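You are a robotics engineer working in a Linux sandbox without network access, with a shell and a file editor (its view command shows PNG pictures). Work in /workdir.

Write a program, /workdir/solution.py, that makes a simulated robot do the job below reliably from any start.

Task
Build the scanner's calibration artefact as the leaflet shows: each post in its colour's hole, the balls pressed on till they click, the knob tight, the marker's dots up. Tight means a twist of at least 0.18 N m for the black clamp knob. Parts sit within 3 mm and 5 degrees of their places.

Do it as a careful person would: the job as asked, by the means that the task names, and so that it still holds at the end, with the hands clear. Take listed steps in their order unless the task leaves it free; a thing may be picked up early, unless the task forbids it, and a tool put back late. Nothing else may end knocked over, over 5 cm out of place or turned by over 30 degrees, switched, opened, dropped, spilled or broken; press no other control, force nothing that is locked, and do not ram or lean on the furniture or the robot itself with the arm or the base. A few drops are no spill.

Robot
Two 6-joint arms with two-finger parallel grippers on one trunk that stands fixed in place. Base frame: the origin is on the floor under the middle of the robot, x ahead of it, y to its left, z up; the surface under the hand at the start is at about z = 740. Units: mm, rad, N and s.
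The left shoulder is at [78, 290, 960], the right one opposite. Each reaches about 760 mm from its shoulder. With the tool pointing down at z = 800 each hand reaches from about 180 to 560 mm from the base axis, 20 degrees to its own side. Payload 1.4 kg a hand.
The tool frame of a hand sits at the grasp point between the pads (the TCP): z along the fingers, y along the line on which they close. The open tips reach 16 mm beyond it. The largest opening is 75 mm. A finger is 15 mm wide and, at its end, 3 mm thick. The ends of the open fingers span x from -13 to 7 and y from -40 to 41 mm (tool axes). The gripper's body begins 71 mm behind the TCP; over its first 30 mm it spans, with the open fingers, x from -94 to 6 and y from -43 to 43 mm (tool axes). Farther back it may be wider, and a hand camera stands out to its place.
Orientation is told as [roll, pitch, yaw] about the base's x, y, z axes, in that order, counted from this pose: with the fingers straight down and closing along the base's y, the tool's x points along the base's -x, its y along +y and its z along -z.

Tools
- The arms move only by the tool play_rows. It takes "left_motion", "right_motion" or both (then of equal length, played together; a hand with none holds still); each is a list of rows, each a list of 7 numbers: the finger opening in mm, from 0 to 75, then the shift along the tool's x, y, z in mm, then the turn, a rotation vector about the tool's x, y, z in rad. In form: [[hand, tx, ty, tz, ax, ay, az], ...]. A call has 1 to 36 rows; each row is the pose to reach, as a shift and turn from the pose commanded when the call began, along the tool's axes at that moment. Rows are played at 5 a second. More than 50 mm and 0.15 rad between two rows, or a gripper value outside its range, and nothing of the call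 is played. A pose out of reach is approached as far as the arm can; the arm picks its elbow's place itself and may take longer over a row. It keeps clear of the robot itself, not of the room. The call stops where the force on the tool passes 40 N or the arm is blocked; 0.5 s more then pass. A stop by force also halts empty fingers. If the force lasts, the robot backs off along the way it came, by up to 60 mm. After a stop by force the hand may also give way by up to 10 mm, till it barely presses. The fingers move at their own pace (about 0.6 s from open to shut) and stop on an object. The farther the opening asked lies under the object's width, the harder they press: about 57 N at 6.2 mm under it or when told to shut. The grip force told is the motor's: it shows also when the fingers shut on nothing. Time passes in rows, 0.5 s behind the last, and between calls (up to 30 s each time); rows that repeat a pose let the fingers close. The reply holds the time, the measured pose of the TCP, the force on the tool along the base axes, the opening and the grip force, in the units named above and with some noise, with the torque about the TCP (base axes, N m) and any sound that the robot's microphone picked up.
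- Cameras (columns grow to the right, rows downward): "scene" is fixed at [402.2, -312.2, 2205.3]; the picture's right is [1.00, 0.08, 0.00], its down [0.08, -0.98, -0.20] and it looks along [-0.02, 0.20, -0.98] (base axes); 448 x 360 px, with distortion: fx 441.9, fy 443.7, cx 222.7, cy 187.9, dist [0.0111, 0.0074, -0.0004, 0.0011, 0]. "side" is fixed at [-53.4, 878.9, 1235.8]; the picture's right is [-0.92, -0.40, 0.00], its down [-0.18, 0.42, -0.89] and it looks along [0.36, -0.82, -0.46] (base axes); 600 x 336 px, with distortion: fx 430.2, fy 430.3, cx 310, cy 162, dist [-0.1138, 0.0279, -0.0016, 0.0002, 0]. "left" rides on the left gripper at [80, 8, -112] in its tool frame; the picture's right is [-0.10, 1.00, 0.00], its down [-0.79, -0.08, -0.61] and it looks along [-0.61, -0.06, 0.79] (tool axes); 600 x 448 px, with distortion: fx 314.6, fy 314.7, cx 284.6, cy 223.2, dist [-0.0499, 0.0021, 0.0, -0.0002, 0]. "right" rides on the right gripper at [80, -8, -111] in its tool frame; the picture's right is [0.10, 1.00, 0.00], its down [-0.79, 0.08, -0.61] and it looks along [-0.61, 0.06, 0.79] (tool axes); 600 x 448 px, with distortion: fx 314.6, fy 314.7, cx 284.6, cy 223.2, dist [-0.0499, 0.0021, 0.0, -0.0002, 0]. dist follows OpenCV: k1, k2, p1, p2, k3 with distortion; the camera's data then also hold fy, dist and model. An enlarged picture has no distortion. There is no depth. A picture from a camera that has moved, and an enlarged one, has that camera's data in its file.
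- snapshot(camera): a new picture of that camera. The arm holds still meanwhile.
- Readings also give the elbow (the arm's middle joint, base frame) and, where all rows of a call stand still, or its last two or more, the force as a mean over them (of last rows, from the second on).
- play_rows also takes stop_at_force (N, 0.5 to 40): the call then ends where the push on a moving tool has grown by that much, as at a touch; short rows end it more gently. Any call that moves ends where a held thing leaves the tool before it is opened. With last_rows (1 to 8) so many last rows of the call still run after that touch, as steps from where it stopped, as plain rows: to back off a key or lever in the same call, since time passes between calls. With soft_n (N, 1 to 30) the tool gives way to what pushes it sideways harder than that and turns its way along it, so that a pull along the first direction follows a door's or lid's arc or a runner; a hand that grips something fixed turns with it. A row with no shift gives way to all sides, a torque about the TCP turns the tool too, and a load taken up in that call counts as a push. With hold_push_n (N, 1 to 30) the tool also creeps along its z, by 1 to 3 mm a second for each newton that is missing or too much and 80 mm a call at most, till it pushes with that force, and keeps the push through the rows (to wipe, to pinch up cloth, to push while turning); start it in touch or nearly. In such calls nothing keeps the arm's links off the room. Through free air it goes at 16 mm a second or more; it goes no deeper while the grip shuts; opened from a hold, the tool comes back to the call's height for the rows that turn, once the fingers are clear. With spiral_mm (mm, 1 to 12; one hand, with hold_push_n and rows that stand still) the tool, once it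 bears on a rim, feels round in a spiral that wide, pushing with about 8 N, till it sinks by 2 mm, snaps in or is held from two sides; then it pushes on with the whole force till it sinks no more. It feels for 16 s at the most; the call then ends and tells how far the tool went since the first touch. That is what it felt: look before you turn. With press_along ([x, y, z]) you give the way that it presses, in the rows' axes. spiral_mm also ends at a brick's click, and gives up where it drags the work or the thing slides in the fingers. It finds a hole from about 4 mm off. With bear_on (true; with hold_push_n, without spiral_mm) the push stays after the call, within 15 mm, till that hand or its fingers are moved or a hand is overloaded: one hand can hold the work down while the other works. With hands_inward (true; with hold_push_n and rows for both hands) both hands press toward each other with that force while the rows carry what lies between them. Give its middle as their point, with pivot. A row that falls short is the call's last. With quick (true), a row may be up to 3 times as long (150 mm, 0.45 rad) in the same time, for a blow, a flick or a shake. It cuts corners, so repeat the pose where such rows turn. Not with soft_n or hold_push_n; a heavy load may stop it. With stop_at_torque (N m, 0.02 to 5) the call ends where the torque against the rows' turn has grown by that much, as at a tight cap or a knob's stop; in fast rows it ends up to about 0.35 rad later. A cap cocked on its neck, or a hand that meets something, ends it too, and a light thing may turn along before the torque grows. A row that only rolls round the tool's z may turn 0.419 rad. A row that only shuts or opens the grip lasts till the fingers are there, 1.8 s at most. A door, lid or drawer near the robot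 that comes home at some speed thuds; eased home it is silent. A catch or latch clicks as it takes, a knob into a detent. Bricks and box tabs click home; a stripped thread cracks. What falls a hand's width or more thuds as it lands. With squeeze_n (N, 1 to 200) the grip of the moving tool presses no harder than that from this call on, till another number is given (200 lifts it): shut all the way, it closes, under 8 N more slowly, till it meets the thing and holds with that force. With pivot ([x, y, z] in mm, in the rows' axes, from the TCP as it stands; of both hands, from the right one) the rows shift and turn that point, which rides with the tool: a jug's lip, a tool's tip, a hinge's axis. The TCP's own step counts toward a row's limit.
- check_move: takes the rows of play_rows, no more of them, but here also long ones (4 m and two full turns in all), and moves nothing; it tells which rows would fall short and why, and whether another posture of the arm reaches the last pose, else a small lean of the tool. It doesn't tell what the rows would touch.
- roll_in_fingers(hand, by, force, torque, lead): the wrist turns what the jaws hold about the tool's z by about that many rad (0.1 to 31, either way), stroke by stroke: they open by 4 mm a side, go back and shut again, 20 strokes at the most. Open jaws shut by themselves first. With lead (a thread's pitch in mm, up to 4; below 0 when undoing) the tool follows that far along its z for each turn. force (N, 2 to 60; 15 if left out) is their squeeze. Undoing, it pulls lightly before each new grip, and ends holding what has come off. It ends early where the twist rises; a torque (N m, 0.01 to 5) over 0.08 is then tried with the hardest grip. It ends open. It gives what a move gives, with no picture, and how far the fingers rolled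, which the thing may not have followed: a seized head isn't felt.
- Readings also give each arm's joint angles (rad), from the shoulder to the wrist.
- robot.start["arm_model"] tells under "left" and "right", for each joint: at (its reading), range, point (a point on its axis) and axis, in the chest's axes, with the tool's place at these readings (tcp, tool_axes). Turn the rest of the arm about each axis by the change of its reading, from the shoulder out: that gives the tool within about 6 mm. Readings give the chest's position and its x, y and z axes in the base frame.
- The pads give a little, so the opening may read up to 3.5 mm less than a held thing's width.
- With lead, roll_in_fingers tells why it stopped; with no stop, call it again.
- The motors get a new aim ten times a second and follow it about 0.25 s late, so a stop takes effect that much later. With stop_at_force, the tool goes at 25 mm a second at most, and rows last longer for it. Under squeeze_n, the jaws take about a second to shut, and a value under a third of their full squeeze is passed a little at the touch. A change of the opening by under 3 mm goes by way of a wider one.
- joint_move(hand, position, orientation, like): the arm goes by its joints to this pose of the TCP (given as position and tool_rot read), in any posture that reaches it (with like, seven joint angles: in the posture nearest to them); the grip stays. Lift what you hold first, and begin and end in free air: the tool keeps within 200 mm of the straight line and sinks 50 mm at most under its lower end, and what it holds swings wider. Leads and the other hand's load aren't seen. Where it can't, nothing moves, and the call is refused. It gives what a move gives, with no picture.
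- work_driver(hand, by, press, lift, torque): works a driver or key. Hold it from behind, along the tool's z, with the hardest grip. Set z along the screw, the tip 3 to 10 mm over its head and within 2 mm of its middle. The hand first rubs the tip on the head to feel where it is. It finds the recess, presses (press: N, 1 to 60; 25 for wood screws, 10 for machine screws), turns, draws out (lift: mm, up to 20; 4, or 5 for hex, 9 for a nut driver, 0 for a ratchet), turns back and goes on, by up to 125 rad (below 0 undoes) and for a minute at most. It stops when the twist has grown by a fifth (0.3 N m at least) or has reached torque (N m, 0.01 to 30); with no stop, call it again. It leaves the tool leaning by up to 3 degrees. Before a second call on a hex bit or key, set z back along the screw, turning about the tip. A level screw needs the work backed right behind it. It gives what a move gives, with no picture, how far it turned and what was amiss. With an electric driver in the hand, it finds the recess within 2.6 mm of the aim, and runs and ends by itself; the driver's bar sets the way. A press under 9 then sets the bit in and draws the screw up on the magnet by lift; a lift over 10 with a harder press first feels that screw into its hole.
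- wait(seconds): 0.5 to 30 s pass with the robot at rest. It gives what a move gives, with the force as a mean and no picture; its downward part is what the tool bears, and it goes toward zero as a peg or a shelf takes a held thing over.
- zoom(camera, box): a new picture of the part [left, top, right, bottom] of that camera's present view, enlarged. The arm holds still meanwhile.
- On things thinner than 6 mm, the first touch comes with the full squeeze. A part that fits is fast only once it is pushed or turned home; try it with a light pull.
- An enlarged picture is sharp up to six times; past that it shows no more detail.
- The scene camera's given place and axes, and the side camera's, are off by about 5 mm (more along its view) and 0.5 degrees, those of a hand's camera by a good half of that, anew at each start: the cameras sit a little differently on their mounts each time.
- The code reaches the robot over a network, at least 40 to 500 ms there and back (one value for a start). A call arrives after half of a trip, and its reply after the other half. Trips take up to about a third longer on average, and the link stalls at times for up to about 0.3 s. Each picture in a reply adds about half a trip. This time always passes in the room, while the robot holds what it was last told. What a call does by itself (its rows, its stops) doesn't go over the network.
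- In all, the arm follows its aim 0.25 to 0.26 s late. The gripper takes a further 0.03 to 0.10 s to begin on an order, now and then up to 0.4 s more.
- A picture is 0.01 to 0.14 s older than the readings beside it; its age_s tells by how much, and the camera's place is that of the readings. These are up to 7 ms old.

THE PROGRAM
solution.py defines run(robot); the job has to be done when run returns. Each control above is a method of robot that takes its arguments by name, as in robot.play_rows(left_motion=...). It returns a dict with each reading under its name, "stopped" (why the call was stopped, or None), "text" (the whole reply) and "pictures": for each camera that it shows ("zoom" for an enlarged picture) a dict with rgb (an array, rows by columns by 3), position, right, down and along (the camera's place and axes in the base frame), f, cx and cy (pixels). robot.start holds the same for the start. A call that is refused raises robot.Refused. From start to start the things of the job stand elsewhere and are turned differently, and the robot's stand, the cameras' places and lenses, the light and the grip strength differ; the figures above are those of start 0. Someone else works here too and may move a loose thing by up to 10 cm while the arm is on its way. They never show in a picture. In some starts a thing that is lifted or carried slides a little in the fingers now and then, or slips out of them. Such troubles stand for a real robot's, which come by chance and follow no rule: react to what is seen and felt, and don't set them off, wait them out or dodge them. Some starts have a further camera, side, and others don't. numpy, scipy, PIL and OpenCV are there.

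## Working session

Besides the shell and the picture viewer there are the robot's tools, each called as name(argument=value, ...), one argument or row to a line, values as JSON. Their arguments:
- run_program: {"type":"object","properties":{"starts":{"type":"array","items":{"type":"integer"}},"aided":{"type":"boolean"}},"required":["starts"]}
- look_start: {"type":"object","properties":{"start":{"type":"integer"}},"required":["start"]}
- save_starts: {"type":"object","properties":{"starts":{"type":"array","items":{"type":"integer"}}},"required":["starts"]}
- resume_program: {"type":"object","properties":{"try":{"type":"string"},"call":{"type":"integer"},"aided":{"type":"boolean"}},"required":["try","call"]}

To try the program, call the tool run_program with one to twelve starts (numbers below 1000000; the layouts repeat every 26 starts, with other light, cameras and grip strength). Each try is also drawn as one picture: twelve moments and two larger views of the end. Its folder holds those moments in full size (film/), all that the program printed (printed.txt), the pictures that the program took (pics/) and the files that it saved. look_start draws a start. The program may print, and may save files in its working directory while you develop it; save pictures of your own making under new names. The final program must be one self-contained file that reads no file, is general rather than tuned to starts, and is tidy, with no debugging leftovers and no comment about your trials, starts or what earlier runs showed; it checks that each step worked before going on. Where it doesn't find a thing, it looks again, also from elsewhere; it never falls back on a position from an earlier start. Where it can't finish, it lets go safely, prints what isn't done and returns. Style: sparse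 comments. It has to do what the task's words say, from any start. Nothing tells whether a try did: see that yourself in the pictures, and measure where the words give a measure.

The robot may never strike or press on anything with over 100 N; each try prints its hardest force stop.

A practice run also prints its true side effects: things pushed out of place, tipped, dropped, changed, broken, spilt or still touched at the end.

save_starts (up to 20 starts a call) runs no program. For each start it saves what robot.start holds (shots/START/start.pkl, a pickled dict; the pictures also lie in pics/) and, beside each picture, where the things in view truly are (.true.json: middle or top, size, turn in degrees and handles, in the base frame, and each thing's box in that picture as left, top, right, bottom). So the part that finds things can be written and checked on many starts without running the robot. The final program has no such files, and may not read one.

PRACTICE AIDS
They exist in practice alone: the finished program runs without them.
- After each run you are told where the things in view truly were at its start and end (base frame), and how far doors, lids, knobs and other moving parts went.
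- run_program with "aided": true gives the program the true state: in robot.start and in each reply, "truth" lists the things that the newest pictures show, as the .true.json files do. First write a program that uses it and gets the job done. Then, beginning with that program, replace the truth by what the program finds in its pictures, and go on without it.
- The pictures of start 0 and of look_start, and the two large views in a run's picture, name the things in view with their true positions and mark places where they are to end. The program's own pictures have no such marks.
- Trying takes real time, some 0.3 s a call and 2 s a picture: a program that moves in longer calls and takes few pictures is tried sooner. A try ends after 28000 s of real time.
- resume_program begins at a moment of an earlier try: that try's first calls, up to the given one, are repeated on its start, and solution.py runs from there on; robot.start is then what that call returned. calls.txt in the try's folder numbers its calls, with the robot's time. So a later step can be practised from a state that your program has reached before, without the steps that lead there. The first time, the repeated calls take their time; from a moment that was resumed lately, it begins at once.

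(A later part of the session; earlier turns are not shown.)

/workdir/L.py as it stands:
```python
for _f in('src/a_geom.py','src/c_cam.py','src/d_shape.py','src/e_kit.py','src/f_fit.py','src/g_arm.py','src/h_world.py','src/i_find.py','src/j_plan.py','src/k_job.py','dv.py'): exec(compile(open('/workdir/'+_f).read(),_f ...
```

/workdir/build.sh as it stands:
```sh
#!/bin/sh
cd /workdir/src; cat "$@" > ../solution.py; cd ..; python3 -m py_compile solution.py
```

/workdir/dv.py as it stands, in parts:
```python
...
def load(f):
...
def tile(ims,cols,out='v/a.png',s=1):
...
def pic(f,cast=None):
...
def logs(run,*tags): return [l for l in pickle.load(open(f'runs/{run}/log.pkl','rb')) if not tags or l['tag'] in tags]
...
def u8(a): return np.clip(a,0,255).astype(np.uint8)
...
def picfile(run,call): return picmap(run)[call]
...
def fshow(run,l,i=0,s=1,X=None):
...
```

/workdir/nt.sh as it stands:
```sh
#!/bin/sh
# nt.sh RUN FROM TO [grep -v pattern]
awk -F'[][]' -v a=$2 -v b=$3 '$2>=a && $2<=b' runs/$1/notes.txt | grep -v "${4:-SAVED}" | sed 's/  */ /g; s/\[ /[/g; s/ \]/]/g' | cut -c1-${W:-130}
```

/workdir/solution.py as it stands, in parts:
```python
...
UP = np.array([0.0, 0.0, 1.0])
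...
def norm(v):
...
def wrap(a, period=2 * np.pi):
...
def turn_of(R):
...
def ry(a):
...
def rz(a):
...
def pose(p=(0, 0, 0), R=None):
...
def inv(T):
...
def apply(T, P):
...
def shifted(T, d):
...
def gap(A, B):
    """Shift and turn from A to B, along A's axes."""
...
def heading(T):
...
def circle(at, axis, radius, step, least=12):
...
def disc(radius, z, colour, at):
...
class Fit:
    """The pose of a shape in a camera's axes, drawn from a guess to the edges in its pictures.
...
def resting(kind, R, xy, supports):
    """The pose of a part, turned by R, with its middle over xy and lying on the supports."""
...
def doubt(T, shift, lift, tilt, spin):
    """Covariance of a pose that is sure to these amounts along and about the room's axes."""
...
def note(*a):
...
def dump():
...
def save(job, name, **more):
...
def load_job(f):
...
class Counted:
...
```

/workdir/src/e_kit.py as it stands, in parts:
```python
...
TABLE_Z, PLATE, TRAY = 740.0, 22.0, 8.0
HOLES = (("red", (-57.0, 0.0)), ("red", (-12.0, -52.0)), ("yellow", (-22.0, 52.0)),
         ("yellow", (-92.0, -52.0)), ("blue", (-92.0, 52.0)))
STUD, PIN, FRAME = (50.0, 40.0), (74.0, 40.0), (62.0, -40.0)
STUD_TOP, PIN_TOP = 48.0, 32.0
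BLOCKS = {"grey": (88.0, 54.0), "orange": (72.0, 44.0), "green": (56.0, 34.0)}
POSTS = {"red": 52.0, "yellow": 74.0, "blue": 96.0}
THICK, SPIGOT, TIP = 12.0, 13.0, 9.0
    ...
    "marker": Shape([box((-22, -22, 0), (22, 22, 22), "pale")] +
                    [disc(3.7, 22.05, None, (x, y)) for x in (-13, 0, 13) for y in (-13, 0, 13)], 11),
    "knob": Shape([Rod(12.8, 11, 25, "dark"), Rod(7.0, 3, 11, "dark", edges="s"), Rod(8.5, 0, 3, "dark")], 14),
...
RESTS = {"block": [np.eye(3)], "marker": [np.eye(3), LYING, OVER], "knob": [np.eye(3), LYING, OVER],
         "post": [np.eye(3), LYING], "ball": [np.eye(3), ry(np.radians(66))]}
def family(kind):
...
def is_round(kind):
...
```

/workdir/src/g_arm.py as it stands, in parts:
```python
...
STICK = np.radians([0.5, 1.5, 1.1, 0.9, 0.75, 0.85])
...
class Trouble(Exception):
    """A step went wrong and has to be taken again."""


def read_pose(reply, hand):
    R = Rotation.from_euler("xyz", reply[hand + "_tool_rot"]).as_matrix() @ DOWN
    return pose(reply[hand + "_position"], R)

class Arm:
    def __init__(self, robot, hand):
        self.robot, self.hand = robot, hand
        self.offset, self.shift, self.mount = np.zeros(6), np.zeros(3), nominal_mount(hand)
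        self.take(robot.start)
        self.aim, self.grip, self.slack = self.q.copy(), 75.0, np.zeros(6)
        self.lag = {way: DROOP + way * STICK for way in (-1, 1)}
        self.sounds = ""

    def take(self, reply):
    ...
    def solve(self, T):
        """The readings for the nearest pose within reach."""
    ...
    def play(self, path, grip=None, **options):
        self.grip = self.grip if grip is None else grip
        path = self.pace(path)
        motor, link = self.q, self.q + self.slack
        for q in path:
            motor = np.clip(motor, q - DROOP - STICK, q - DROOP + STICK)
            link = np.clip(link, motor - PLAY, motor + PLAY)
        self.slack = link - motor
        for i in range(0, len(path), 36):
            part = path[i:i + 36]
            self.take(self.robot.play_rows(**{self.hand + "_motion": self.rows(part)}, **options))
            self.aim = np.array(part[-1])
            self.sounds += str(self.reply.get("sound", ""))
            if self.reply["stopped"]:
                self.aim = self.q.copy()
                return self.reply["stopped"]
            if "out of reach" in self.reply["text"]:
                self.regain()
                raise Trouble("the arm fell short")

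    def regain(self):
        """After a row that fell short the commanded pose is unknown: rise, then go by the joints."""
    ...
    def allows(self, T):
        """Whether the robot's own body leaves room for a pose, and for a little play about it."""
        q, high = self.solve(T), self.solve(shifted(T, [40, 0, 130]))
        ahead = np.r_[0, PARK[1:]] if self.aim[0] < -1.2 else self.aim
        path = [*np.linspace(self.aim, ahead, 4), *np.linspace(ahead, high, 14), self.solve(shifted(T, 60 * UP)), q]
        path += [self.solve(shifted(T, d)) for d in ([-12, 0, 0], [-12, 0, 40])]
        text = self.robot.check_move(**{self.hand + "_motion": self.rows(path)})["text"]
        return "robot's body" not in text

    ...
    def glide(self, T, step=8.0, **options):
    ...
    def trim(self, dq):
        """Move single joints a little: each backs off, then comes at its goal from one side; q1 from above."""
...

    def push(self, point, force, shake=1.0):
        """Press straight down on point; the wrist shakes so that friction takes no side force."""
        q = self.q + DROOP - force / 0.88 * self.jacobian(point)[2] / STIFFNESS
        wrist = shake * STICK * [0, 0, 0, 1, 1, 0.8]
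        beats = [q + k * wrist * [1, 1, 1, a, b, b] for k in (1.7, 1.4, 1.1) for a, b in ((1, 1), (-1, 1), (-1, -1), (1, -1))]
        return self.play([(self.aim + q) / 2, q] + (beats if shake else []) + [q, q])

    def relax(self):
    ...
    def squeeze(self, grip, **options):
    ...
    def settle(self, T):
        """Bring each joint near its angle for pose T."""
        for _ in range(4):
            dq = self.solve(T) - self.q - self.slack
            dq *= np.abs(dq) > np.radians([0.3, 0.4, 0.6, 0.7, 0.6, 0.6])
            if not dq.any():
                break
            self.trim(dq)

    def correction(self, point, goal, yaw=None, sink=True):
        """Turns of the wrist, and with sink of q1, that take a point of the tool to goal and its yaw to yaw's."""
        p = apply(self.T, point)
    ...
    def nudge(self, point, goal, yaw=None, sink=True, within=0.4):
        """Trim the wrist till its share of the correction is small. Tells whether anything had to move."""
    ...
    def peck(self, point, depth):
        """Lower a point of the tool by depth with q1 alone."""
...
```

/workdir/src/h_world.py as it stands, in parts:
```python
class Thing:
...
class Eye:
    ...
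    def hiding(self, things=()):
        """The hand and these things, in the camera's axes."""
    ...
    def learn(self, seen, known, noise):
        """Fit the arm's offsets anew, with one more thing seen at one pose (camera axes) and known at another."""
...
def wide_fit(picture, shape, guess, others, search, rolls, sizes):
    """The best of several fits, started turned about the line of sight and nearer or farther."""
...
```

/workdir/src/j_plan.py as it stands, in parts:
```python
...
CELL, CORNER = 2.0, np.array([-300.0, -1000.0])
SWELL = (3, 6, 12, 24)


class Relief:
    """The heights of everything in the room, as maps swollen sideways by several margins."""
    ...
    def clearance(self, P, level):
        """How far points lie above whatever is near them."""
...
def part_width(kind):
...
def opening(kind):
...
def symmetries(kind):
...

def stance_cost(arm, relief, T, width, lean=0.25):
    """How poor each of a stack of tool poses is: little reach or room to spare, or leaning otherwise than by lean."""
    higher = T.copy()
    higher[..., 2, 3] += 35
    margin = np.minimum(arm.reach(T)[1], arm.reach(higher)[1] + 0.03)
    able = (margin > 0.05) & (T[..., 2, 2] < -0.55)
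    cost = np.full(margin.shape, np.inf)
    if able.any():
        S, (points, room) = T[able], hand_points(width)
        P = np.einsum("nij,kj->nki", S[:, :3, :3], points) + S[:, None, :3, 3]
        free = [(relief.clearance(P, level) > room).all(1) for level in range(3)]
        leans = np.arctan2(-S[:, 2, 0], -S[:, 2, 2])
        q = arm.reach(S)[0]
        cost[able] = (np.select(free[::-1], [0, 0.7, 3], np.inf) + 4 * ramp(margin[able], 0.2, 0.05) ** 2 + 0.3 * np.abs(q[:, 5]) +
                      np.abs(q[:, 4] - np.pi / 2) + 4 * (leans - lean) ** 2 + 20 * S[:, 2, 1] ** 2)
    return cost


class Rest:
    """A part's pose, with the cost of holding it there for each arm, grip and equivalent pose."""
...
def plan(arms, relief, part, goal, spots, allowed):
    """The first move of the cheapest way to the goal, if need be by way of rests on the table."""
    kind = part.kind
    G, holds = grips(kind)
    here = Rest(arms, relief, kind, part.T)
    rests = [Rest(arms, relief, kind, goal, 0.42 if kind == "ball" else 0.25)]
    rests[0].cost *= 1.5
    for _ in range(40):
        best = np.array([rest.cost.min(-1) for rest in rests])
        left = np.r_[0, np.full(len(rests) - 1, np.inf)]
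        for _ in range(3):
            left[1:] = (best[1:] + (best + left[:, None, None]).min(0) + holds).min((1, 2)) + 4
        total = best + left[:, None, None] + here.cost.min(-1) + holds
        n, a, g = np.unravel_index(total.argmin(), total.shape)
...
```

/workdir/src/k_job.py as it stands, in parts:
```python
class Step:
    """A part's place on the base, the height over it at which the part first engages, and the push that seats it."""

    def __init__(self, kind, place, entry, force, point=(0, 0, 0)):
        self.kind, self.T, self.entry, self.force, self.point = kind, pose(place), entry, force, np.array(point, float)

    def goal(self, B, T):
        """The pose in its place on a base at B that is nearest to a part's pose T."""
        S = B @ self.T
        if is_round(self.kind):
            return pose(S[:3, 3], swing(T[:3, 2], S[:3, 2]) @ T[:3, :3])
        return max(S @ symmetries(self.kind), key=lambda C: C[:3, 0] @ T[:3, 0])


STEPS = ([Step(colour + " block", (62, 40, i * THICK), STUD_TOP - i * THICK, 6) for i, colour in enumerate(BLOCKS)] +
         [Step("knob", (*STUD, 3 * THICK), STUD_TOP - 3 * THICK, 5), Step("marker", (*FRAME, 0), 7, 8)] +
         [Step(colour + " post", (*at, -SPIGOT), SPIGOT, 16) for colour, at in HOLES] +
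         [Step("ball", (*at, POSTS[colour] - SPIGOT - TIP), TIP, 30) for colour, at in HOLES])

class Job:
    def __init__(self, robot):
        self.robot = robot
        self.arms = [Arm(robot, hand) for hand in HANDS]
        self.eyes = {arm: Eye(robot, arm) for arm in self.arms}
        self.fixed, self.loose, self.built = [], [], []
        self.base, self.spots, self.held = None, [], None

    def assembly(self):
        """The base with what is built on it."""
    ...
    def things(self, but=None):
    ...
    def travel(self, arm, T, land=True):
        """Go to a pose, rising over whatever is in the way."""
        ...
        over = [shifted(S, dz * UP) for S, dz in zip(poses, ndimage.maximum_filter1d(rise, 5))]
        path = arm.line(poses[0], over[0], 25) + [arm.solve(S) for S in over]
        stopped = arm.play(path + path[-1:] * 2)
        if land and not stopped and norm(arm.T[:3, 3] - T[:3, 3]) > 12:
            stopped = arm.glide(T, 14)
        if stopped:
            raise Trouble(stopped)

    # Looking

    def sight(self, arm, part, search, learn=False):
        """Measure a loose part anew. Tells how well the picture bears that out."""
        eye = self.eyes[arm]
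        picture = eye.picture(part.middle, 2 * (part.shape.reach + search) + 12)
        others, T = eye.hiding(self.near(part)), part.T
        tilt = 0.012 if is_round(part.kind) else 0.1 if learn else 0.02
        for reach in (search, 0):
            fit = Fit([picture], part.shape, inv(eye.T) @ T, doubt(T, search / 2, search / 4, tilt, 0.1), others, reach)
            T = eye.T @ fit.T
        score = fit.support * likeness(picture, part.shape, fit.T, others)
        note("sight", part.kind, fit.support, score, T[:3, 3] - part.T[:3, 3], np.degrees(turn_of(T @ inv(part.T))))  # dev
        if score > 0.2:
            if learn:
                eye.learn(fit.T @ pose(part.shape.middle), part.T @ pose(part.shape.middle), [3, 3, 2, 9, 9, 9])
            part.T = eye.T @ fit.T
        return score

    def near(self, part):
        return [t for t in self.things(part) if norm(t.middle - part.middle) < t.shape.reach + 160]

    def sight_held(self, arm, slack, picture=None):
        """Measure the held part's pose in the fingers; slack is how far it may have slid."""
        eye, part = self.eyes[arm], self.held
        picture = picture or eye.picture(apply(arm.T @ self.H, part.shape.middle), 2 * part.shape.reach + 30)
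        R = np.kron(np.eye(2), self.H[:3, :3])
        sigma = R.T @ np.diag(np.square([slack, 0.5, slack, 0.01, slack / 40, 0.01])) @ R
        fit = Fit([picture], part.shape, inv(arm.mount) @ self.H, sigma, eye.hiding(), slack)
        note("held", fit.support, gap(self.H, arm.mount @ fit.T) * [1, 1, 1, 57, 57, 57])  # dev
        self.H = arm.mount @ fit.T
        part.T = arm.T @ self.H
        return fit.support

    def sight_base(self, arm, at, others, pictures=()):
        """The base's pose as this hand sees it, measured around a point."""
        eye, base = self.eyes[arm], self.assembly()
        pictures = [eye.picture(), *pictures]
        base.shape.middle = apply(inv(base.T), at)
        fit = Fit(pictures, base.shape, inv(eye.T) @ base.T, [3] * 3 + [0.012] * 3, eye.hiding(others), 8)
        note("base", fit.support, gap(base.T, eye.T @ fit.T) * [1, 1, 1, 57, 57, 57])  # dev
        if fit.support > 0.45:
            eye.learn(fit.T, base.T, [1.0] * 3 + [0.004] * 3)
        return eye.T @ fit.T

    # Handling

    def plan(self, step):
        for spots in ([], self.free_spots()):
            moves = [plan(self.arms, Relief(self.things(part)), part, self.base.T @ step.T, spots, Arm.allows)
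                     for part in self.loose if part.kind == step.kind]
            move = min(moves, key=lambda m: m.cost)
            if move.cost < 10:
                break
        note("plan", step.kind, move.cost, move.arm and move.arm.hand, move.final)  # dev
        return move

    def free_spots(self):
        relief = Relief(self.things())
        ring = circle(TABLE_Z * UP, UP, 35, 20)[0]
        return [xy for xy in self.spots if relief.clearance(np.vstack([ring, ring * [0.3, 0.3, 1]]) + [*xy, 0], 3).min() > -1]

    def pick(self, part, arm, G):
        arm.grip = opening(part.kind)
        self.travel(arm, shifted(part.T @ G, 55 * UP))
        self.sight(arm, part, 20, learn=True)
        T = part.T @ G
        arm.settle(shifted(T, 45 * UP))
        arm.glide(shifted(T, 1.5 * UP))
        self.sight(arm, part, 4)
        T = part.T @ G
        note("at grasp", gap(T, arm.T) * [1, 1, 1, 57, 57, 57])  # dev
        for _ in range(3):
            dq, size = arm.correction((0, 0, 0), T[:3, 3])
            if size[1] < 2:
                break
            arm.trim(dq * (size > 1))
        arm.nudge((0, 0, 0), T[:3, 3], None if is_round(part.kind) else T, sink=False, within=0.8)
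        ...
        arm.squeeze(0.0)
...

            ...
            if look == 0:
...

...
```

```bash
cd /workdir && cp -r src old/src_0400 && python3 - <<'E'
s=open('src/e_kit.py').read()
s=s.replace("[disc(3.7, 22.05, None, (x, y)) for x in (-13, 0, 13) for y in (-13, 0, 13)], 11)","[disc(4.0, 22.05, None, (12.9 * x, 12.9 * y)) for x in (-1, 0, 1) for y in (-1, 0, 1)], 11)")
s=s.replace("STUD_TOP, PIN_TOP = 48.0, 32.0","STUD_TOP, PIN_TOP = 48.0, 35.0")
open('src/e_kit.py','w').write(s)

s=open('src/g_arm.py').read()
s=s.replace('''    """A step went wrong and has to be taken again."""
''','''    """A step went wrong and has to be taken again."""


class Lost(Trouble):
    """A thing is not where it was last seen."""
''')
s=s.replace('''        self.sounds = ""
''','''        self.clicked, self.barred = False, []
''')
s=s.replace('''            self.sounds += str(self.reply.get("sound", ""))
''','''            self.clicked |= any(sound in self.reply["text"] for sound in ("snap", "click"))
''')
s=s.replace('''                self.regain()
                raise''','''                self.barred.append(self.T)
                self.regain()
                raise''')
s=s.replace('''        q, high = self.solve(T), self.solve(shifted(T, [40, 0, 130]))
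''','''        if any(norm(gap(B, T) * [1, 1, 1, 150, 150, 150]) < 50 for B in self.barred):
            return False
        q, high = self.solve(T), self.solve(shifted(T, [40, 0, 130]))
''')
s=s.replace('''        path += [self.solve(shifted(T, d)) for d in ([-12, 0, 0], [-12, 0, 40])]
''','''        path += [self.solve(shifted(T, [-18, y, z])) for z in (-10, 45) for y in (-12, 12)]
        path += [q + 3 * STICK * [a, 0, 0, 1, b, b] for a, b in ((1, 1), (-1, -1), (1, -1), (-1, 1))]
''')
s=s.replace('''    def push(self, point, force, shake=1.0):''','''    def push(self, point, force, shake=1.0, roll=0.8):''')
s=s.replace("wrist = shake * STICK * [0, 0, 0, 1, 1, 0.8]","wrist = shake * STICK * [0, 0, 0, 1, 1, roll]")
open('src/g_arm.py','w').write(s)

s=open('src/k_job.py').read()
a=s.index("    # Looking")
head=s[:a]
head=head.replace('''        self.base, self.spots, self.held = None, [], None
''','''        self.base, self.spots, self.ghosts = None, [], []
        self.held, self.holder, self.H = None, None, None
''')
tail='''    # Looking

    def near(self, part):
        return [t for t in self.things(part) if norm(t.middle - part.middle) < t.shape.reach + 160]

    def sight(self, arm, part, search, tilt=0.02):
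        """A fit of a loose part to a new picture, and the pose that it gives."""
        eye = self.eyes[arm]
        picture = eye.picture(part.middle, 2 * (part.shape.reach + search) + 12)
        others, T = eye.hiding(self.near(part)), part.T
        for reach in (search, 0):
            sigma = doubt(T, search / 2, min(search / 4, 5), tilt, 0.1)
            fit = Fit([picture], part.shape, inv(eye.T) @ T, sigma, others, reach)
            T = eye.T @ fit.T
        note("sight", part.kind, fit.support, T[:3, 3] - part.T[:3, 3], np.degrees(turn_of(T @ inv(part.T))))  # dev
        return fit, T

    def spot(self, arm, part):
        """Measure a loose part from above it. Tells whether it lies as was thought."""
        eye, before = self.eyes[arm], part.T
        upright = is_round(part.kind) and before[2, 2] > 0.99
        fit, T = self.sight(arm, part, 22, 0.012 if upright else 0.1)
        if fit.support < ENOUGH[family(part.kind)]:
            self.ghosts.append(Thing(part.kind, before))
            raise Lost(f"the {part.kind} is not where it was")
        if part.kind == "ball":
            fit = find_collar(fit, eye.T)
        middle = pose(part.shape.middle)
        if norm((T @ middle - before @ middle)[:3, 3]) < 12:
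            eye.learn(fit.T @ middle, before @ middle, [3, 3, 2, 9, 9, 9])
        part.T = eye.T @ fit.T
        d = gap(before @ middle, part.T @ middle)
        return norm(d[:3]) < 8 and norm(d[3:5 if is_round(part.kind) else 6]) < 0.08

    def sight_held(self, slack, picture=None):
        """Measure the held part's pose in the fingers; slack is how far it may have slid."""
        arm, part = self.holder, self.held
        eye = self.eyes[arm]
        if abs(arm.width - part_width(part.kind)) > 5:
            self.held = None
            raise Lost(f"the {part.kind} has slipped out")
        picture = picture or eye.picture(apply(arm.T @ self.H, part.shape.middle), 2 * part.shape.reach + 30)
        R = np.kron(np.eye(2), self.H[:3, :3])

        def attempt(H, slack):
            sigma = R.T @ np.diag(np.square([slack, 0.5, slack, slack / 200, slack / 40, slack / 200])) @ R
            return Fit([picture], part.shape, inv(arm.mount) @ H, sigma, eye.hiding(), slack)

        fit = attempt(self.H, slack)
        if fit.support < max(0.8 * self.plain, ENOUGH[family(part.kind)]):
            fit = max([fit] + [attempt(attempt(pose(R=ry(a)) @ self.H, 10).T_in(arm.mount), 3)
                               for a in np.radians(np.arange(-30, 31, 10))], key=lambda f: f.support)
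        note("held", fit.support, gap(self.H, arm.mount @ fit.T) * [1, 1, 1, 57, 57, 57])  # dev
        self.H, self.plain = arm.mount @ fit.T, fit.support
        part.T = arm.T @ self.H

    def sight_base(self, arm, at, others, pictures=()):
        """The base's pose as this hand sees it, measured around a point of it."""
        eye, base = self.eyes[arm], self.assembly()
        pictures, others = [eye.picture(), *pictures], eye.hiding(others)
        base.shape.middle = at
        fit = Fit(pictures, base.shape, inv(eye.T) @ base.T, [3] * 3 + [0.012] * 3, others, 8)
        if fit.support < 0.45:
            fit = wide_fit(pictures[0], base.shape, inv(eye.T) @ base.T, others, 45, np.radians([-8, -4, 0, 4, 8]), [1])
            fit = Fit(pictures, base.shape, fit.T, [3] * 3 + [0.012] * 3, others)
        B = eye.T @ fit.T
        note("base", fit.support, gap(base.T, B) * [1, 1, 1, 57, 57, 57])  # dev
        if fit.support < 0.4:
            raise Lost("the base is not where it was")
        if norm(apply(B, at) - apply(base.T, at)) > 10 or abs(wrap(heading(B) - heading(base.T))) > 0.045:
            self.base.T = pose([*B[:2, 3], base.T[2, 3]], rz(heading(B)))
        else:
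            eye.learn(fit.T, base.T, [1.0] * 3 + [0.004] * 3)
        return B

    # Handling

    def plan(self, step):
        parts = [part for part in self.loose if part.kind == step.kind]
        if not parts:
            raise Lost(f"no {step.kind} is in sight")
        for spots in ([], self.free_spots()):
            moves = [plan(self.arms, Relief(self.things(part)), part, self.base.T @ step.T, spots, Arm.allows) for part in parts]
            move = min(moves, key=lambda m: m.cost)
            if move.cost < 10:
                break
        note("plan", step.kind, move.cost, move.arm and move.arm.hand, move.final)  # dev
        if not move.arm:
            raise Lost(f"no grip takes the {step.kind} to its place")
        return move

    def free_spots(self):
        relief = Relief(self.things())
        ring = circle(TABLE_Z * UP, UP, 35, 20)[0]
        return [xy for xy in self.spots if relief.clearance(np.vstack([ring, ring * [0.3, 0.3, 1]]) + [*xy, 0], 3).min() > -1]

    def fetch(self, step):
        for _ in range(8):
            move = self.plan(step)
            move.arm.grip = opening(step.kind)
            self.travel(move.arm, shifted(move.part.T @ move.grip, 55 * UP))
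            if self.spot(move.arm, move.part):
                break
        self.pick(move.arm, move.part, move.grip)
        return move

    def pick(self, arm, part, G):
        T = part.T @ G
        arm.settle(shifted(T, 45 * UP))
        if arm.glide(shifted(T, 1.5 * UP)):
            raise Lost(f"the hand met something on its way to the {part.kind}")
        fit, seen = self.sight(arm, part, 6)
        if fit.support > 0.8 * ENOUGH[family(part.kind)]:
            part.T, T = seen, seen @ G
        for _ in range(3):
            dq, size = arm.correction((0, 0, 0), T[:3, 3])
            if size[1] < 2:
                break
            arm.trim(dq * (size > 1))
        arm.nudge((0, 0, 0), T[:3, 3], None if is_round(part.kind) else T, sink=False, within=0.8)
        arm.squeeze(0.0)
        note("shut", arm.width, gap(T, arm.T) * [1, 1, 1, 57, 57, 57])  # dev
        if abs(arm.width - part_width(part.kind)) > 4:
            self.let_go(arm, part.kind)
            raise Lost(f"the fingers missed the {part.kind}")
        H = inv(arm.T) @ part.T
        self.held, self.holder, self.plain = part, arm, 0.0
        self.H = shifted(H, [0, -apply(H, part.shape.middle)[1], 0])
        arm.glide(shifted(arm.T, 35 * UP))
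        self.sight_held(3)

    def let_go(self, arm, kind):
        arm.relax()
        arm.squeeze(opening(kind))
        self.held = None
        arm.glide(shifted(arm.T, 45 * UP))

    def stance(self, poses, lean):
        """The best of these poses for the part as it is held, or None."""
        arm, part = self.holder, self.held
        tools = poses @ inv(self.H)
        cost = stance_cost(arm, Relief(self.things()), tools, opening(part.kind), lean, 0.02)
        return next((poses[i] for i in np.argsort(cost)[:8] if np.isfinite(cost[i]) and arm.allows(tools[i])), None)

    def put_down(self, target=None):
        """Rest the held part on the table, at target if that can still be done."""
        arm, part = self.holder, self.held
        T = None if target is None else self.stance(target[None], 0.25)
        for R in RESTS[family(part.kind)] if T is None else []:
            rests = [resting(part.kind, rz(yaw) @ R, (0, 0), []) for yaw in np.radians(np.arange(0, 360, 30))]
            T = self.stance(np.array([shifted(S, [*xy, 0]) for xy in self.free_spots() for S in rests]).reshape(-1, 4, 4), 0.25)
            if T is not None:
                break
        if T is None:
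            raise Trouble(f"there is no room to put the {part.kind} down")
        self.travel(arm, shifted(T, 25 * UP) @ inv(self.H))
        self.sight_held(4)
        arm.settle(shifted(T, 20 * UP) @ inv(self.H))
        arm.glide(shifted(T, -4 * UP) @ inv(self.H), 4)
        part.T = shifted(T, ((arm.T @ self.H)[:3, 3] - T[:3, 3]) * [1, 1, 0])
        self.let_go(arm, part.kind)

    def height(self, goal):
        return (self.holder.T @ self.H)[2, 3] - goal[2, 3]

    def measure(self, step, slack):
        """The held part's goal, from a look at both it and the base."""
        arm, part = self.holder, self.held
        part.T = arm.T @ self.H
        picture = self.eyes[arm].picture(part.middle - (0.3 * part.shape.reach + 4) * UP, 2 * part.shape.reach + 50)
        self.sight_held(slack, picture)
        return step.goal(self.sight_base(arm, step.T[:3, 3] + step.entry * UP, [part], [picture]), part.T)

    def aim(self, step, miss):
        """Hover with the held part just over its place, and line it up by sight. Returns its goal."""
        arm, level = self.holder, not is_round(step.kind)
        for look in range(5):
            goal = self.measure(step, 4 if look == 0 else 1)
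            gate = goal[:3, 3] + miss + (step.entry - 1.5) * UP
            T = shifted(goal, (step.entry + 6) * UP) @ inv(self.H)
            d = gap(arm.T, T)
            note("aim", gate - (arm.T @ self.H)[:3, 3], np.degrees(turn_of(T @ inv(arm.T))))  # dev
            if norm(d[:3]) > 25 or norm(d[3:]) > 0.12:
                raise Trouble(f"the {step.kind} is far from its place")
            moved = (look == 0 or abs(self.height(goal) - step.entry - 6.5) > 4.5) and arm.settle(T)
            if not (arm.nudge(self.H[:3, 3], gate, T if level else None, within=0.45 + 0.1 * look) or moved):
                break
        return goal

    def sink(self, step, goal):
        """Lower an engaged part; where it sticks, the wrist wiggles under a light push."""
        arm, stuck = self.holder, 0
        while self.height(goal) > 2.5 and stuck < 4:
            before = self.height(goal)
            way = min(before + 2, 16)
            arm.glide(shifted(arm.T, -way * UP), 4)
            if before - self.height(goal) < 0.4 * way - 1:
                stuck += 1
                arm.push(apply(arm.T, self.H[:3, 3]), 5, roll=0.8 if is_round(step.kind) else 1.0 + 0.4 * stuck)
                arm.relax()
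            note("sink", self.height(goal), stuck)  # dev
            stuck += 0.3

    def seat(self, step):
        """Put the held part in its place; it is still held afterwards."""
        arm = self.holder
        for miss in MISSES:
            goal, arm.clicked = self.aim(step, miss), False
            arm.peck(self.H[:3, 3], self.height(goal) - step.entry + 9)
            note("pecked", (arm.T @ self.H)[:3, 3] - goal[:3, 3] - step.entry * UP)  # dev
            if self.height(goal) < step.entry - 3.5:
                arm.relax()
                if step.kind == "knob":
                    return
                self.sink(step, goal)
                for force in step.forces if self.height(goal) < 6 else ():
                    if not (step.kind == "ball" and arm.clicked and force > step.forces[0]):
                        arm.push(apply(arm.T, self.H[:3, 3]), force, shake=float(force < 14))
                        note("pressed", force, self.height(goal))  # dev
                arm.relax()
                goal = self.measure(step, 3)
                note("IN PLACE?", gap(goal, self.held.T) * [1, 1, 1, 57, 57, 57], arm.clicked)  # dev
                if step.holds(goal, self.held.T) and (arm.clicked or step.kind != "ball"):
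                    return
            arm.relax()
            arm.glide(shifted(arm.T, (step.entry + 7 - self.height(goal)) * UP))
        raise Trouble(f"the {step.kind} does not go in")

    def confirm(self, arm, step, part):
        """See that a part which was let go sits in its place."""
        fit, T = self.sight(arm, part, 5, 0.04)
        goal = step.goal(self.sight_base(arm, step.T[:3, 3], [part]), T)
        note("PLACED", fit.support, gap(goal, T) * [1, 1, 1, 57, 57, 57])  # dev
        if fit.support < 0.7 * ENOUGH[family(part.kind)]:
            raise Lost(f"the {part.kind} has left its place")
        part.T = T
        if not step.holds(goal, T):
            raise Trouble(f"the {part.kind} is not home")

    def build(self, step):
        move = self.fetch(step) if not self.held else None
        arm, part = self.holder, self.held
        goal = self.stance(self.base.T @ step.T @ symmetries(step.kind), LEANS.get(step.kind, 0.25))
        if goal is None or (move and not move.final):
            return self.put_down(move.target if move and not move.final else None)
        self.travel(arm, shifted(goal, (step.entry + 10) * UP) @ inv(self.H))
        self.seat(step)
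        if step.kind == "knob":
            self.tighten(arm, step, part)
        else:
            self.let_go(arm, part.kind)
        self.confirm(arm, step, part)
        self.loose.remove(part)
        self.built.append(step)
'''
tail=tail.replace("attempt(attempt(pose(R=ry(a)) @ self.H, 10).T_in(arm.mount), 3)","attempt(arm.mount @ attempt(pose(R=ry(a)) @ self.H, 10).T, 3)")
head=head.replace('''    """A part's place on the base, the height over it at which the part first engages, and the push that seats it."""

    def __init__(self, kind, place, entry, force, point=(0, 0, 0)):
        self.kind, self.T, self.entry, self.force, self.point = kind, pose(place), entry, force, np.array(point, float)
''','''    """A part's place on the base, the height over it at which the part first engages, and the pushes that seat it."""

    def __init__(self, kind, place, entry, forces):
        self.kind, self.T, self.entry, self.forces = kind, pose(place), entry, forces

    def holds(self, goal, T):
        d = gap(goal, T)
        return norm(d[:2]) < 2.5 and abs(d[2]) < 2.5 and norm(d[3:]) < (0.14 if self.kind == "ball" else 0.07)
''')
a=head.index("STEPS = ("); b=head.index("class Job")
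head=head[:a]+'''STEPS = ([Step(colour + " block", (62, 40, i * THICK), STUD_TOP - i * THICK, [5]) for i, colour in enumerate(BLOCKS)] +
         [Step("knob", (*STUD, 3 * THICK), STUD_TOP - 3 * THICK, [4]), Step("marker", (*FRAME, 0), 7, [6])] +
         [Step(colour + " post", (*at, -SPIGOT), SPIGOT, [6, 14]) for colour, at in HOLES] +
         [Step("ball", (*at, POSTS[colour] - SPIGOT - TIP), TIP, [6, 10, 14, 17]) for colour, at in HOLES])
ENOUGH = {"block": 0.45, "marker": 0.25, "knob": 0.25, "post": 0.35, "ball": 0.25}
MISSES = [np.zeros(3)] * 3 + [rz(2.4 * k) @ [0.9 + 0.12 * k, 0, 0] for k in range(9)]


'''+head[b:]
open('src/k_job.py','w').write(head+tail)

s=open('src/g_arm.py').read()
s=s.replace('''        """Bring each joint near its angle for pose T."""
        for _ in range(4):''','''        """Bring each joint near its angle for pose T. Tells whether anything had to move."""
        for n in range(4):''')
s=s.replace('''            self.trim(dq)

    def correction''','''            self.trim(dq)
        return n > 0

    def correction''')
open('src/g_arm.py','w').write(s)

s=open('src/j_plan.py').read()
s=s.replace("def stance_cost(arm, relief, T, width, lean=0.25):","def stance_cost(arm, relief, T, width, lean=0.25, spare=0.05):")
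s=s.replace("able = (margin > 0.05) & (T[..., 2, 2] < -0.55)","able = (margin > spare) & (T[..., 2, 2] < 3 * (0.05 - spare) - 0.55)")
s=s.replace('''rests = [Rest(arms, relief, kind, goal, 0.42 if kind == "ball" else 0.25)]''','''rests = [Rest(arms, relief, kind, goal, LEANS.get(kind, 0.25))]''')
s=s.replace('''SWELL = (3, 6, 12, 24)
''','''SWELL = (3, 6, 12, 24)
LEANS = {"ball": 0.42, "knob": 0.0}
''')
open('src/j_plan.py','w').write(s)

s=open('src/h_world.py').read()
s+='''

def find_collar(fit, camera):
    """Turn a fitted ball so that its collar lies where the picture shows one; unseen, it stays as it was."""
    return fit
'''
open('src/h_world.py','w').write(s)
E
cat > src/e15.py <<'E'

def run(robot):
    robot = Counted(robot)
    try:
        job = load_job('017_start17/done2'); job.ghosts = []; job.spots = []
        for a in job.arms: a.barred = []; a.clicked = False
        step = STEPS[3]
        move = job.fetch(step); arm, part = job.holder, job.held
        goal = job.stance(job.base.T @ step.T @ symmetries(step.kind), 0)
        note('H', gap(np.eye(4), job.H), 'tool', goal @ inv(job.H))
        job.travel(arm, shifted(goal, (step.entry + 10) * UP) @ inv(job.H)); save(job, 'held3')
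        job.seat(step)
        goal = job.measure(step, 2); note('ON STUD', gap(goal, part.T) * [1, 1, 1, 57, 57, 57])
        arm.push(apply(arm.T, job.H[:3, 3]), 4); arm.relax()
        goal = job.measure(step, 2); note('PUSHED', gap(goal, part.T) * [1, 1, 1, 57, 57, 57]); save(job, 'on3')
        for k in range(6):
            r = robot.roll_in_fingers(hand=arm.hand, by=6.28 if k < 2 else 20, force=15, torque=0.4, lead=1.0); arm.take(r)
            note('ROLL', r['text'].replace('\n', ' | '))
            fit, T = job.sight(arm, part, 5); part.T = T; goal = step.goal(job.sight_base(arm, step.T[:3, 3], [part]), T)
            note('KNOB', gap(goal, T) * [1, 1, 1, 57, 57, 57], 'TCP', gap(T, arm.T)[:3])
    finally:
        dump()
E
./build.sh $(cat lib.txt) e15.py; ls -la solution.py
```

```text
-rw-r--r-- 1 agent agent 77598 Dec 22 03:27 solution.py
```

resume_program(
  try="017_start17",
  call=243,
  aided=true,
)

```text
start 17: the program ran to its end; ended at 600 s after 68 calls; force stops 0; side effects: none; picture: runs/018_start17/film.png
truly, at the start (base frame, mm): artefact base middle [418.0, 71.0, 775.0], turned 171.0 degrees; long post middle [432.0, 305.0, 796.0], turned -90.0 degrees; medium post middle [432.0, 380.0, 785.0], turned -90.0 degrees; short post middle [565.0, 365.0, 766.0], turned -71.0 degrees; medium post middle [432.0, 230.0, 785.0], turned -90.0 degrees; short post middle [328.0, 418.0, 774.0], turned -84.0 degrees; large step block middle [224.0, 74.0, 746.0], turned 0.0 degrees; medium step block middle [278.0, 491.0, 746.0], turned -14.0 degrees; small step block middle [316.0, -207.0, 754.0], turned 162.0 degrees; dot marker block middle [437.0, -496.0, 751.0], turned -6.0 degrees; reference ball middle [285.0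, -115.0, 758.0], turned 83.0 degrees; reference ball middle [191.0, -142.0, 758.0], turned -93.0 degrees; reference ball middle [374.0, -456.0, 758.0], turned -79.0 degrees; reference ball middle [288.0, -434.0, 758.0], turned -116.0 degrees; reference ball middle [526.0, -246.0, 758.0], turned 50.0 degrees; black clamp knob middle [221.0, -11.0, 752.0], turned 7.0 degrees
truly, at the end (base frame, mm): artefact base middle [418.0, 71.0, 775.0], turned 171.0 degrees; long post middle [432.0, 305.0, 796.0], turned -90.0 degrees; medium post middle [432.0, 380.0, 785.0], turned -90.0 degrees; short post middle [565.0, 365.0, 766.0], turned -71.0 degrees; medium post middle [432.0, 230.0, 785.0], turned -90.0 degrees; short post middle [328.0, 418.0, 774.0], turned -84.0 degrees; large step block middle [351.0, 40.0, 768.0], turned -9.0 degrees; medium step block middle [351.0, 41.0, 780.0], turned -9.0 degrees; small step block middle [350.0, 40.0, 792.0], turned 171.0 degrees; dot marker block middle [437.0, -496.0, 751.0], turned -6.0 degrees; reference ball middle [285.0, -115.0, 758.0], turned 83.0 degrees; reference ball middle [191.0, -142.0, 758.0], turned -93.0 degrees; reference ball middle [374.0, -456.0, 758.0], turned -79.0 degrees; reference ball middle [288.0, -434.0, 758.0], turned -116.0 degrees; reference ball middle [526.0, -246.0, 758.0], turned 50.0 degrees; black clamp knob middle [445.0, 41.0, 774.0], turned -86.0 degrees
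```

```bash
cd /workdir; W=420 ./nt.sh 018_start17 0 999 | sed 's/left_position.*left_force/ F/; s/left_joint.*//' | cut -c1-330
```

```text
[247] plan knob 1.02 left True
[253] sight knob 0.28 [-1.18 -3.98 -0.89] [0.26 -0.12 0.]
[256] sight knob 0.28 [-0.74 -3.55 -2.48] [-0.83 -0.21 -0.12]
[258] shut 24.90 [0.25 -1.42 -0.93 1.1 0.2 0.12]
[260] held 0.26 [-0.56 0.82 1.5 0.54 0.02 -0.01]
[261] H [0.33 -0.09 24.22 -1.87 -2.43 0.13] tool [[-0.78 0.63 0.08 367.3]
[264] held 0.34 [-0.24 0.32 0.31 0.06 -0.01 -0.]
[265] base 0.59 [0.72 1.33 -0.1 -0.07 0.09 -0.01]
[265] aim [1.1 0.18 -12.24] [0.15 -0.22 0.]
[273] held 0.33 [0.01 -0.01 0.03 -0.14 -0.04 0.]
[274] base 0.59 [0.74 3.12 0.37 0.21 0.15 -0.2]
[274] aim [-3.12 1.58 -10.39] [0.38 0.7 -0.01]
[276] held 0.35 [0.02 0.02 0.01 -0.06 -0.02 0.]
[277] base 0.60 [0.14 2.39 0.69 0.03 0.25 -0.17]
[277] aim [-2.34 2.92 -10.62] [0.78 0.45 0.]
[280] held 0.34 [0.01 -0.02 -0.02 -0.01 0.01 0.]
[281] base 0.59 [1.04 2.91 0.66 0.15 0.08 -0.24]
[281] aim [-4.39 3.04 -10.71] [0.75 0.95 -0.01]
[284] held 0.34 [0.05 -0.11 -0.1 -0.08 -0.02 0.]
[285] base 0.60 [0.45 2.99 0.35 0.18 0.12 -0.24]
[285] aim [-3.21 2.08 -11.] [0.58 0.74 -0.01]
[286] pecked [-1.83 1.35 -5.26]
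[288] held 0.33 [-0.08 0.16 0.14 -0.02 -0.05 0.]
[289] base 0.59 [1.28 2.98 0.45 0.03 -0.03 -0.34]
[289] ON STUD [0.01 1.39 7.56 1.03 0.17 0.]
[292] held 0.35 [0.16 -0.19 -0.16 -0.11 -0.14 0.]
[293] base 0.58 [0.51 2.17 0.41 0.01 0.18 -0.06]
[293] PUSHED [0.55 2.42 7.97 1.23 -0.13 -0.]
[294] reply roll_in_fingers fingers rolled: 1.745 | strokes: 2 | stopped: the grip shut on nothing
[294] ROLL time_s: 580.5 |  F: [-0.8, 1.5, 1.3] | left_mean force: [-0.82, 1.22, 0.49] | left_torque: [0.03, 0.02, 0.0] | left_grip_width: 0.0 | left_grasp_force: 25.7 | 
[295] sight knob 0.11 [1.27 -5.1 0.25] [-0.51 0.34 0.1]
[296] base 0.61 [1.31 2.92 0.7 0.69 0.62 -0.01]
[296] KNOB [-0.45 -3.03 7.77 1.8 0.27 -0.] TCP [4.75 -5.41 23.2]
[297] reply roll_in_fingers fingers rolled: 0.0 | strokes: 0 | stopped: the jaws are shut, and hold nothing
[297] ROLL time_s: 584.2 |  F: [-1.5, 0.7, 0.9] | left_mean force: [-0.82, 0.86, 0.23] | left_torque: [-0.04, 0.02, -0.03] | left_grip_width: 0.0 | left_grasp_force: 25.4 | 
[298] sight knob 0.10 [0.44 -0.18 -0.09] [0.02 0.48 0.05]
[299] base 0.62 [1.32 2.72 0.72 0.66 0.61 -0.]
[299] KNOB [-0.32 -3.55 7.66 2.07 0.66 0.] TCP [4.45 -4.84 23.31]
[300] reply roll_in_fingers fingers rolled: 0.0 | strokes: 0 | stopped: the jaws are shut, and hold nothing
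[300] ROLL time_s: 588.0 |  F: [-0.9, 0.5, -0.1] | left_mean force: [-0.79, 0.91, 0.23] | left_torque: [0.03, -0.02, -0.01] | left_grip_width: 0.0 | left_grasp_force: 25.2 | 
[301] sight knob 0.11 [-0.27 0.33 0.02] [0.04 -0. -0.01]
[302] base 0.62 [1.3 2.63 0.61 0.66 0.6 0.]
[302] KNOB [-0.42 -3.17 7.78 2.09 0.63 0.] TCP [4.53 -5.29 23.17]
[303] reply roll_in_fingers fingers rolled: 0.0 | strokes: 0 | stopped: the jaws are shut, and hold nothing
[303] ROLL time_s: 591.7 |  F: [-1.7, 0.3, 0.2] | left_mean force: [-0.63, 0.8, 0.61] | left_torque: [0.03, 0.05, 0.03] | left_grip_width: 0.0 | left_grasp_force: 25.4 | 
[304] sight knob 0.10 [0.42 -0.02 0.03] [-0.34 0.3 0.14]
[305] base 0.62 [1.18 2.45 0.6 0.65 0.56 0.]
[305] KNOB [-0.32 -3.46 7.8 1.96 1.04 0.] TCP [4.2 -5.11 23.13]
[306] reply roll_in_fingers fingers rolled: 0.0 | strokes: 0 | stopped: the jaws are shut, and hold nothing
[306] ROLL time_s: 595.5 |  F: [-1.3, 1.0, 0.4] | left_mean force: [-0.78, 0.72, 0.48] | left_torque: [0.01, 0.03, 0.03] | left_grip_width: 0.0 | left_grasp_force: 25.0 | 
[307] sight knob 0.12 [0.27 0.14 0.01] [0.35 -0.27 -0.15]
[308] base 0.61 [1.18 2.28 0.62 0.63 0.56 0.01]
[308] KNOB [-0.13 -3.59 7.78 2.06 0.63 0.] TCP [4.18 -4.97 23.06]
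[309] reply roll_in_fingers fingers rolled: 0.0 | strokes: 0 | stopped: the jaws are shut, and hold nothing
[309] ROLL time_s: 599.3 |  F: [0.0, -0.1, 0.3] | left_mean force: [-0.69, 0.78, 0.46] | left_torque: [0.0, 0.0, 0.0] | left_grip_width: 0.0 | left_grasp_force: 25.2 | 
[310] sight knob 0.10 [0.47 0.04 -0.01] [0.16 0.08 -0.01]
[311] base 0.60 [1.14 2.23 0.54 0.63 0.53 0.02]
[311] KNOB [0.2 -3.83 7.83 2.22 0.59 0.] TCP [3.84 -4.71 22.96]
```

View /workdir/runs/018_start17/film.png

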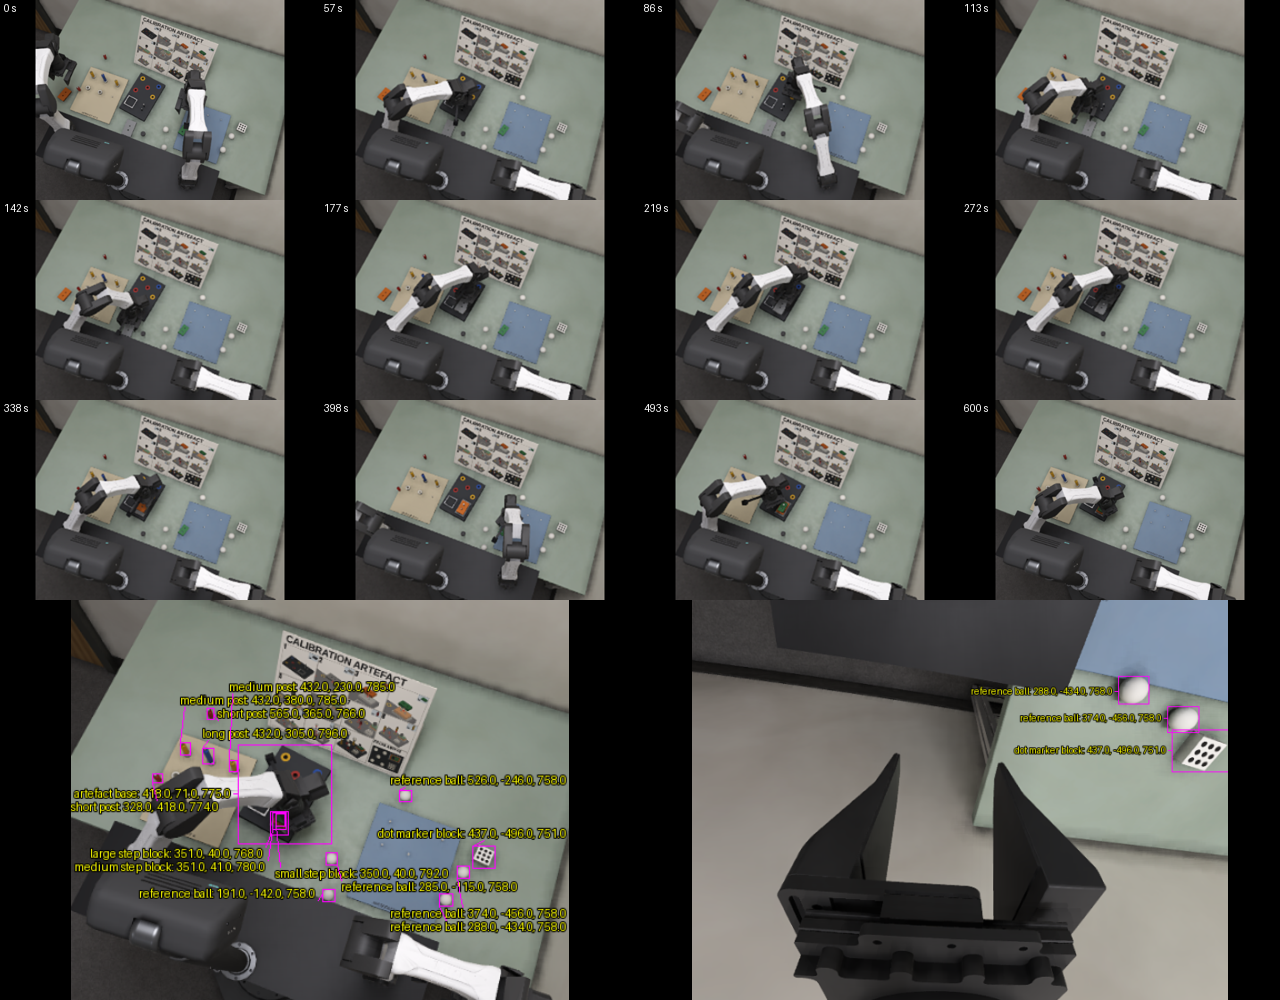

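```bash
cd /workdir && cat > t19.py <<'E'
exec(open('L.py').read())
DEVSTEPS=STEPS
run='018_start17'; L=logs(run); last={(l['calls'][0],l['kind']):l for l in L}
B=[l for (c,k),l in last.items() if k=='knob']
print([(l['calls'][0],l['tag'][6:],round(l['support'],2)) for l in B])
ims=[u8(fshow(run,l)*1.5) for l in [B[i] for i in (0,1,2,7,9,10)]]
tile(ims,3,s=0.7)
E
python3 t19.py; cat runs/018_start17/calls.txt | sed -n '243,250p'
```

```text
[(253, '', 0.28), (256, '', 0.28), (260, 't', 0.26), (264, 't', 0.34), (273, 't', 0.33), (276, 't', 0.35), (280, 't', 0.34), (284, 't', 0.34), (288, 't', 0.33), (292, 't', 0.35), (295, '', 0.11), (298, '', 0.1), (301, '', 0.11), (304, '', 0.1), (307, '', 0.12), (310, '', 0.1)]
243 472.5 s snapshot
244 473.8 s check_move
245 474.0 s check_move
246 474.3 s check_move
247 474.6 s check_move
248 482.9 s play_rows
249 484.8 s play_rows
250 492.9 s play_rows
```

View /workdir/v/a.png

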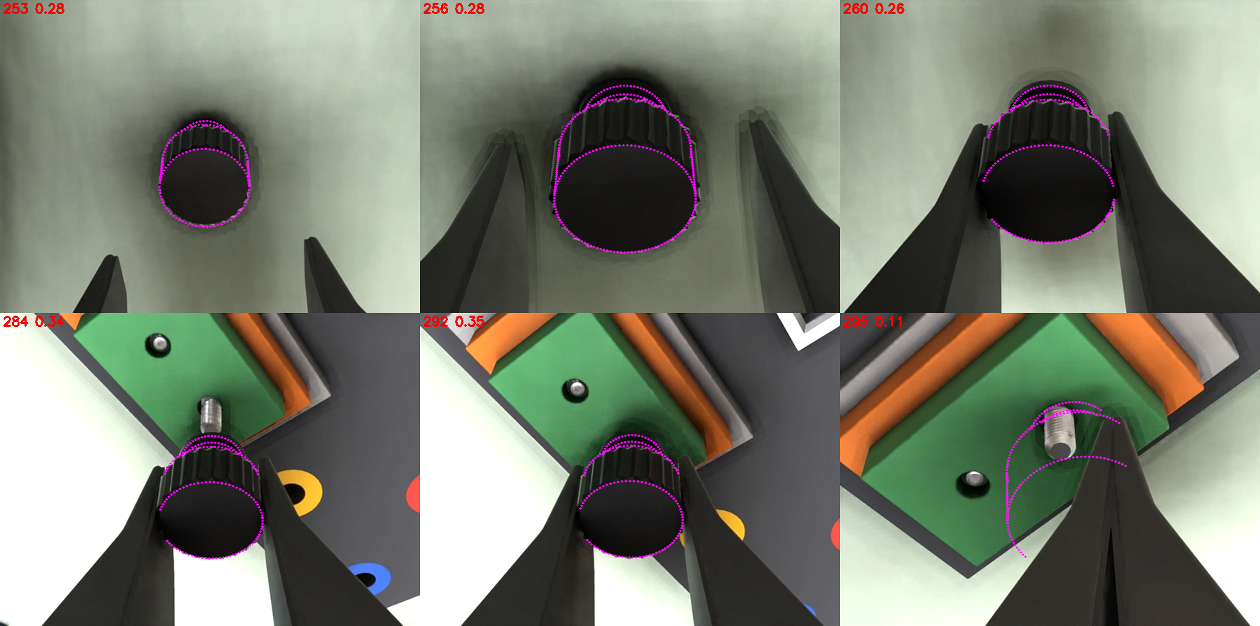

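```bash
cd /workdir && cat > t20.py <<'E'
exec(open('L.py').read())
run='018_start17'
g=lambda im,k=0.55:u8(255*(im/255.)**k)
def crop(c,x,y,s): return cv2.resize(g(pic(picfile(run,c)).rgb)[y:y+s,x:x+s],(420,420),interpolation=cv2.INTER_CUBIC)
tile([crop(260,140,80,290),crop(284,170,100,260),crop(288,170,100,260)],3)
print(json.load(open(glob.glob('shots/17/pics/*scene.true.json')[0])).__repr__()[-420:])
E
python3 t20.py; ls runs/018_start17/film
```

```text
.0, 32.0, 36.0], 'yaw': -116.0, 'tilt': 0, 'foot_top_z': [740.0, 776.0], 'box': [331, 264, 343, 275]}, {'name': 'reference ball', 'centre': [526.0, -246.0, 758.0], 'size': [31.0, 32.0, 36.0], 'yaw': 50.0, 'tilt': 0, 'foot_top_z': [740.0, 776.0]}, {'name': 'black clamp knob', 'centre': [221.0, -11.0, 752.0], 'size': [26.0, 26.0, 25.0], 'yaw': 7.0, 'tilt': 0, 'foot_top_z': [740.0, 765.0], 'box': [189, 236, 198, 246]}]}
00_0s.png
01_57s.png
02_86s.png
03_113s.png
04_142s.png
05_177s.png
06_219s.png
07_272s.png
08_338s.png
09_398s.png
10_493s.png
11_600s.png
```

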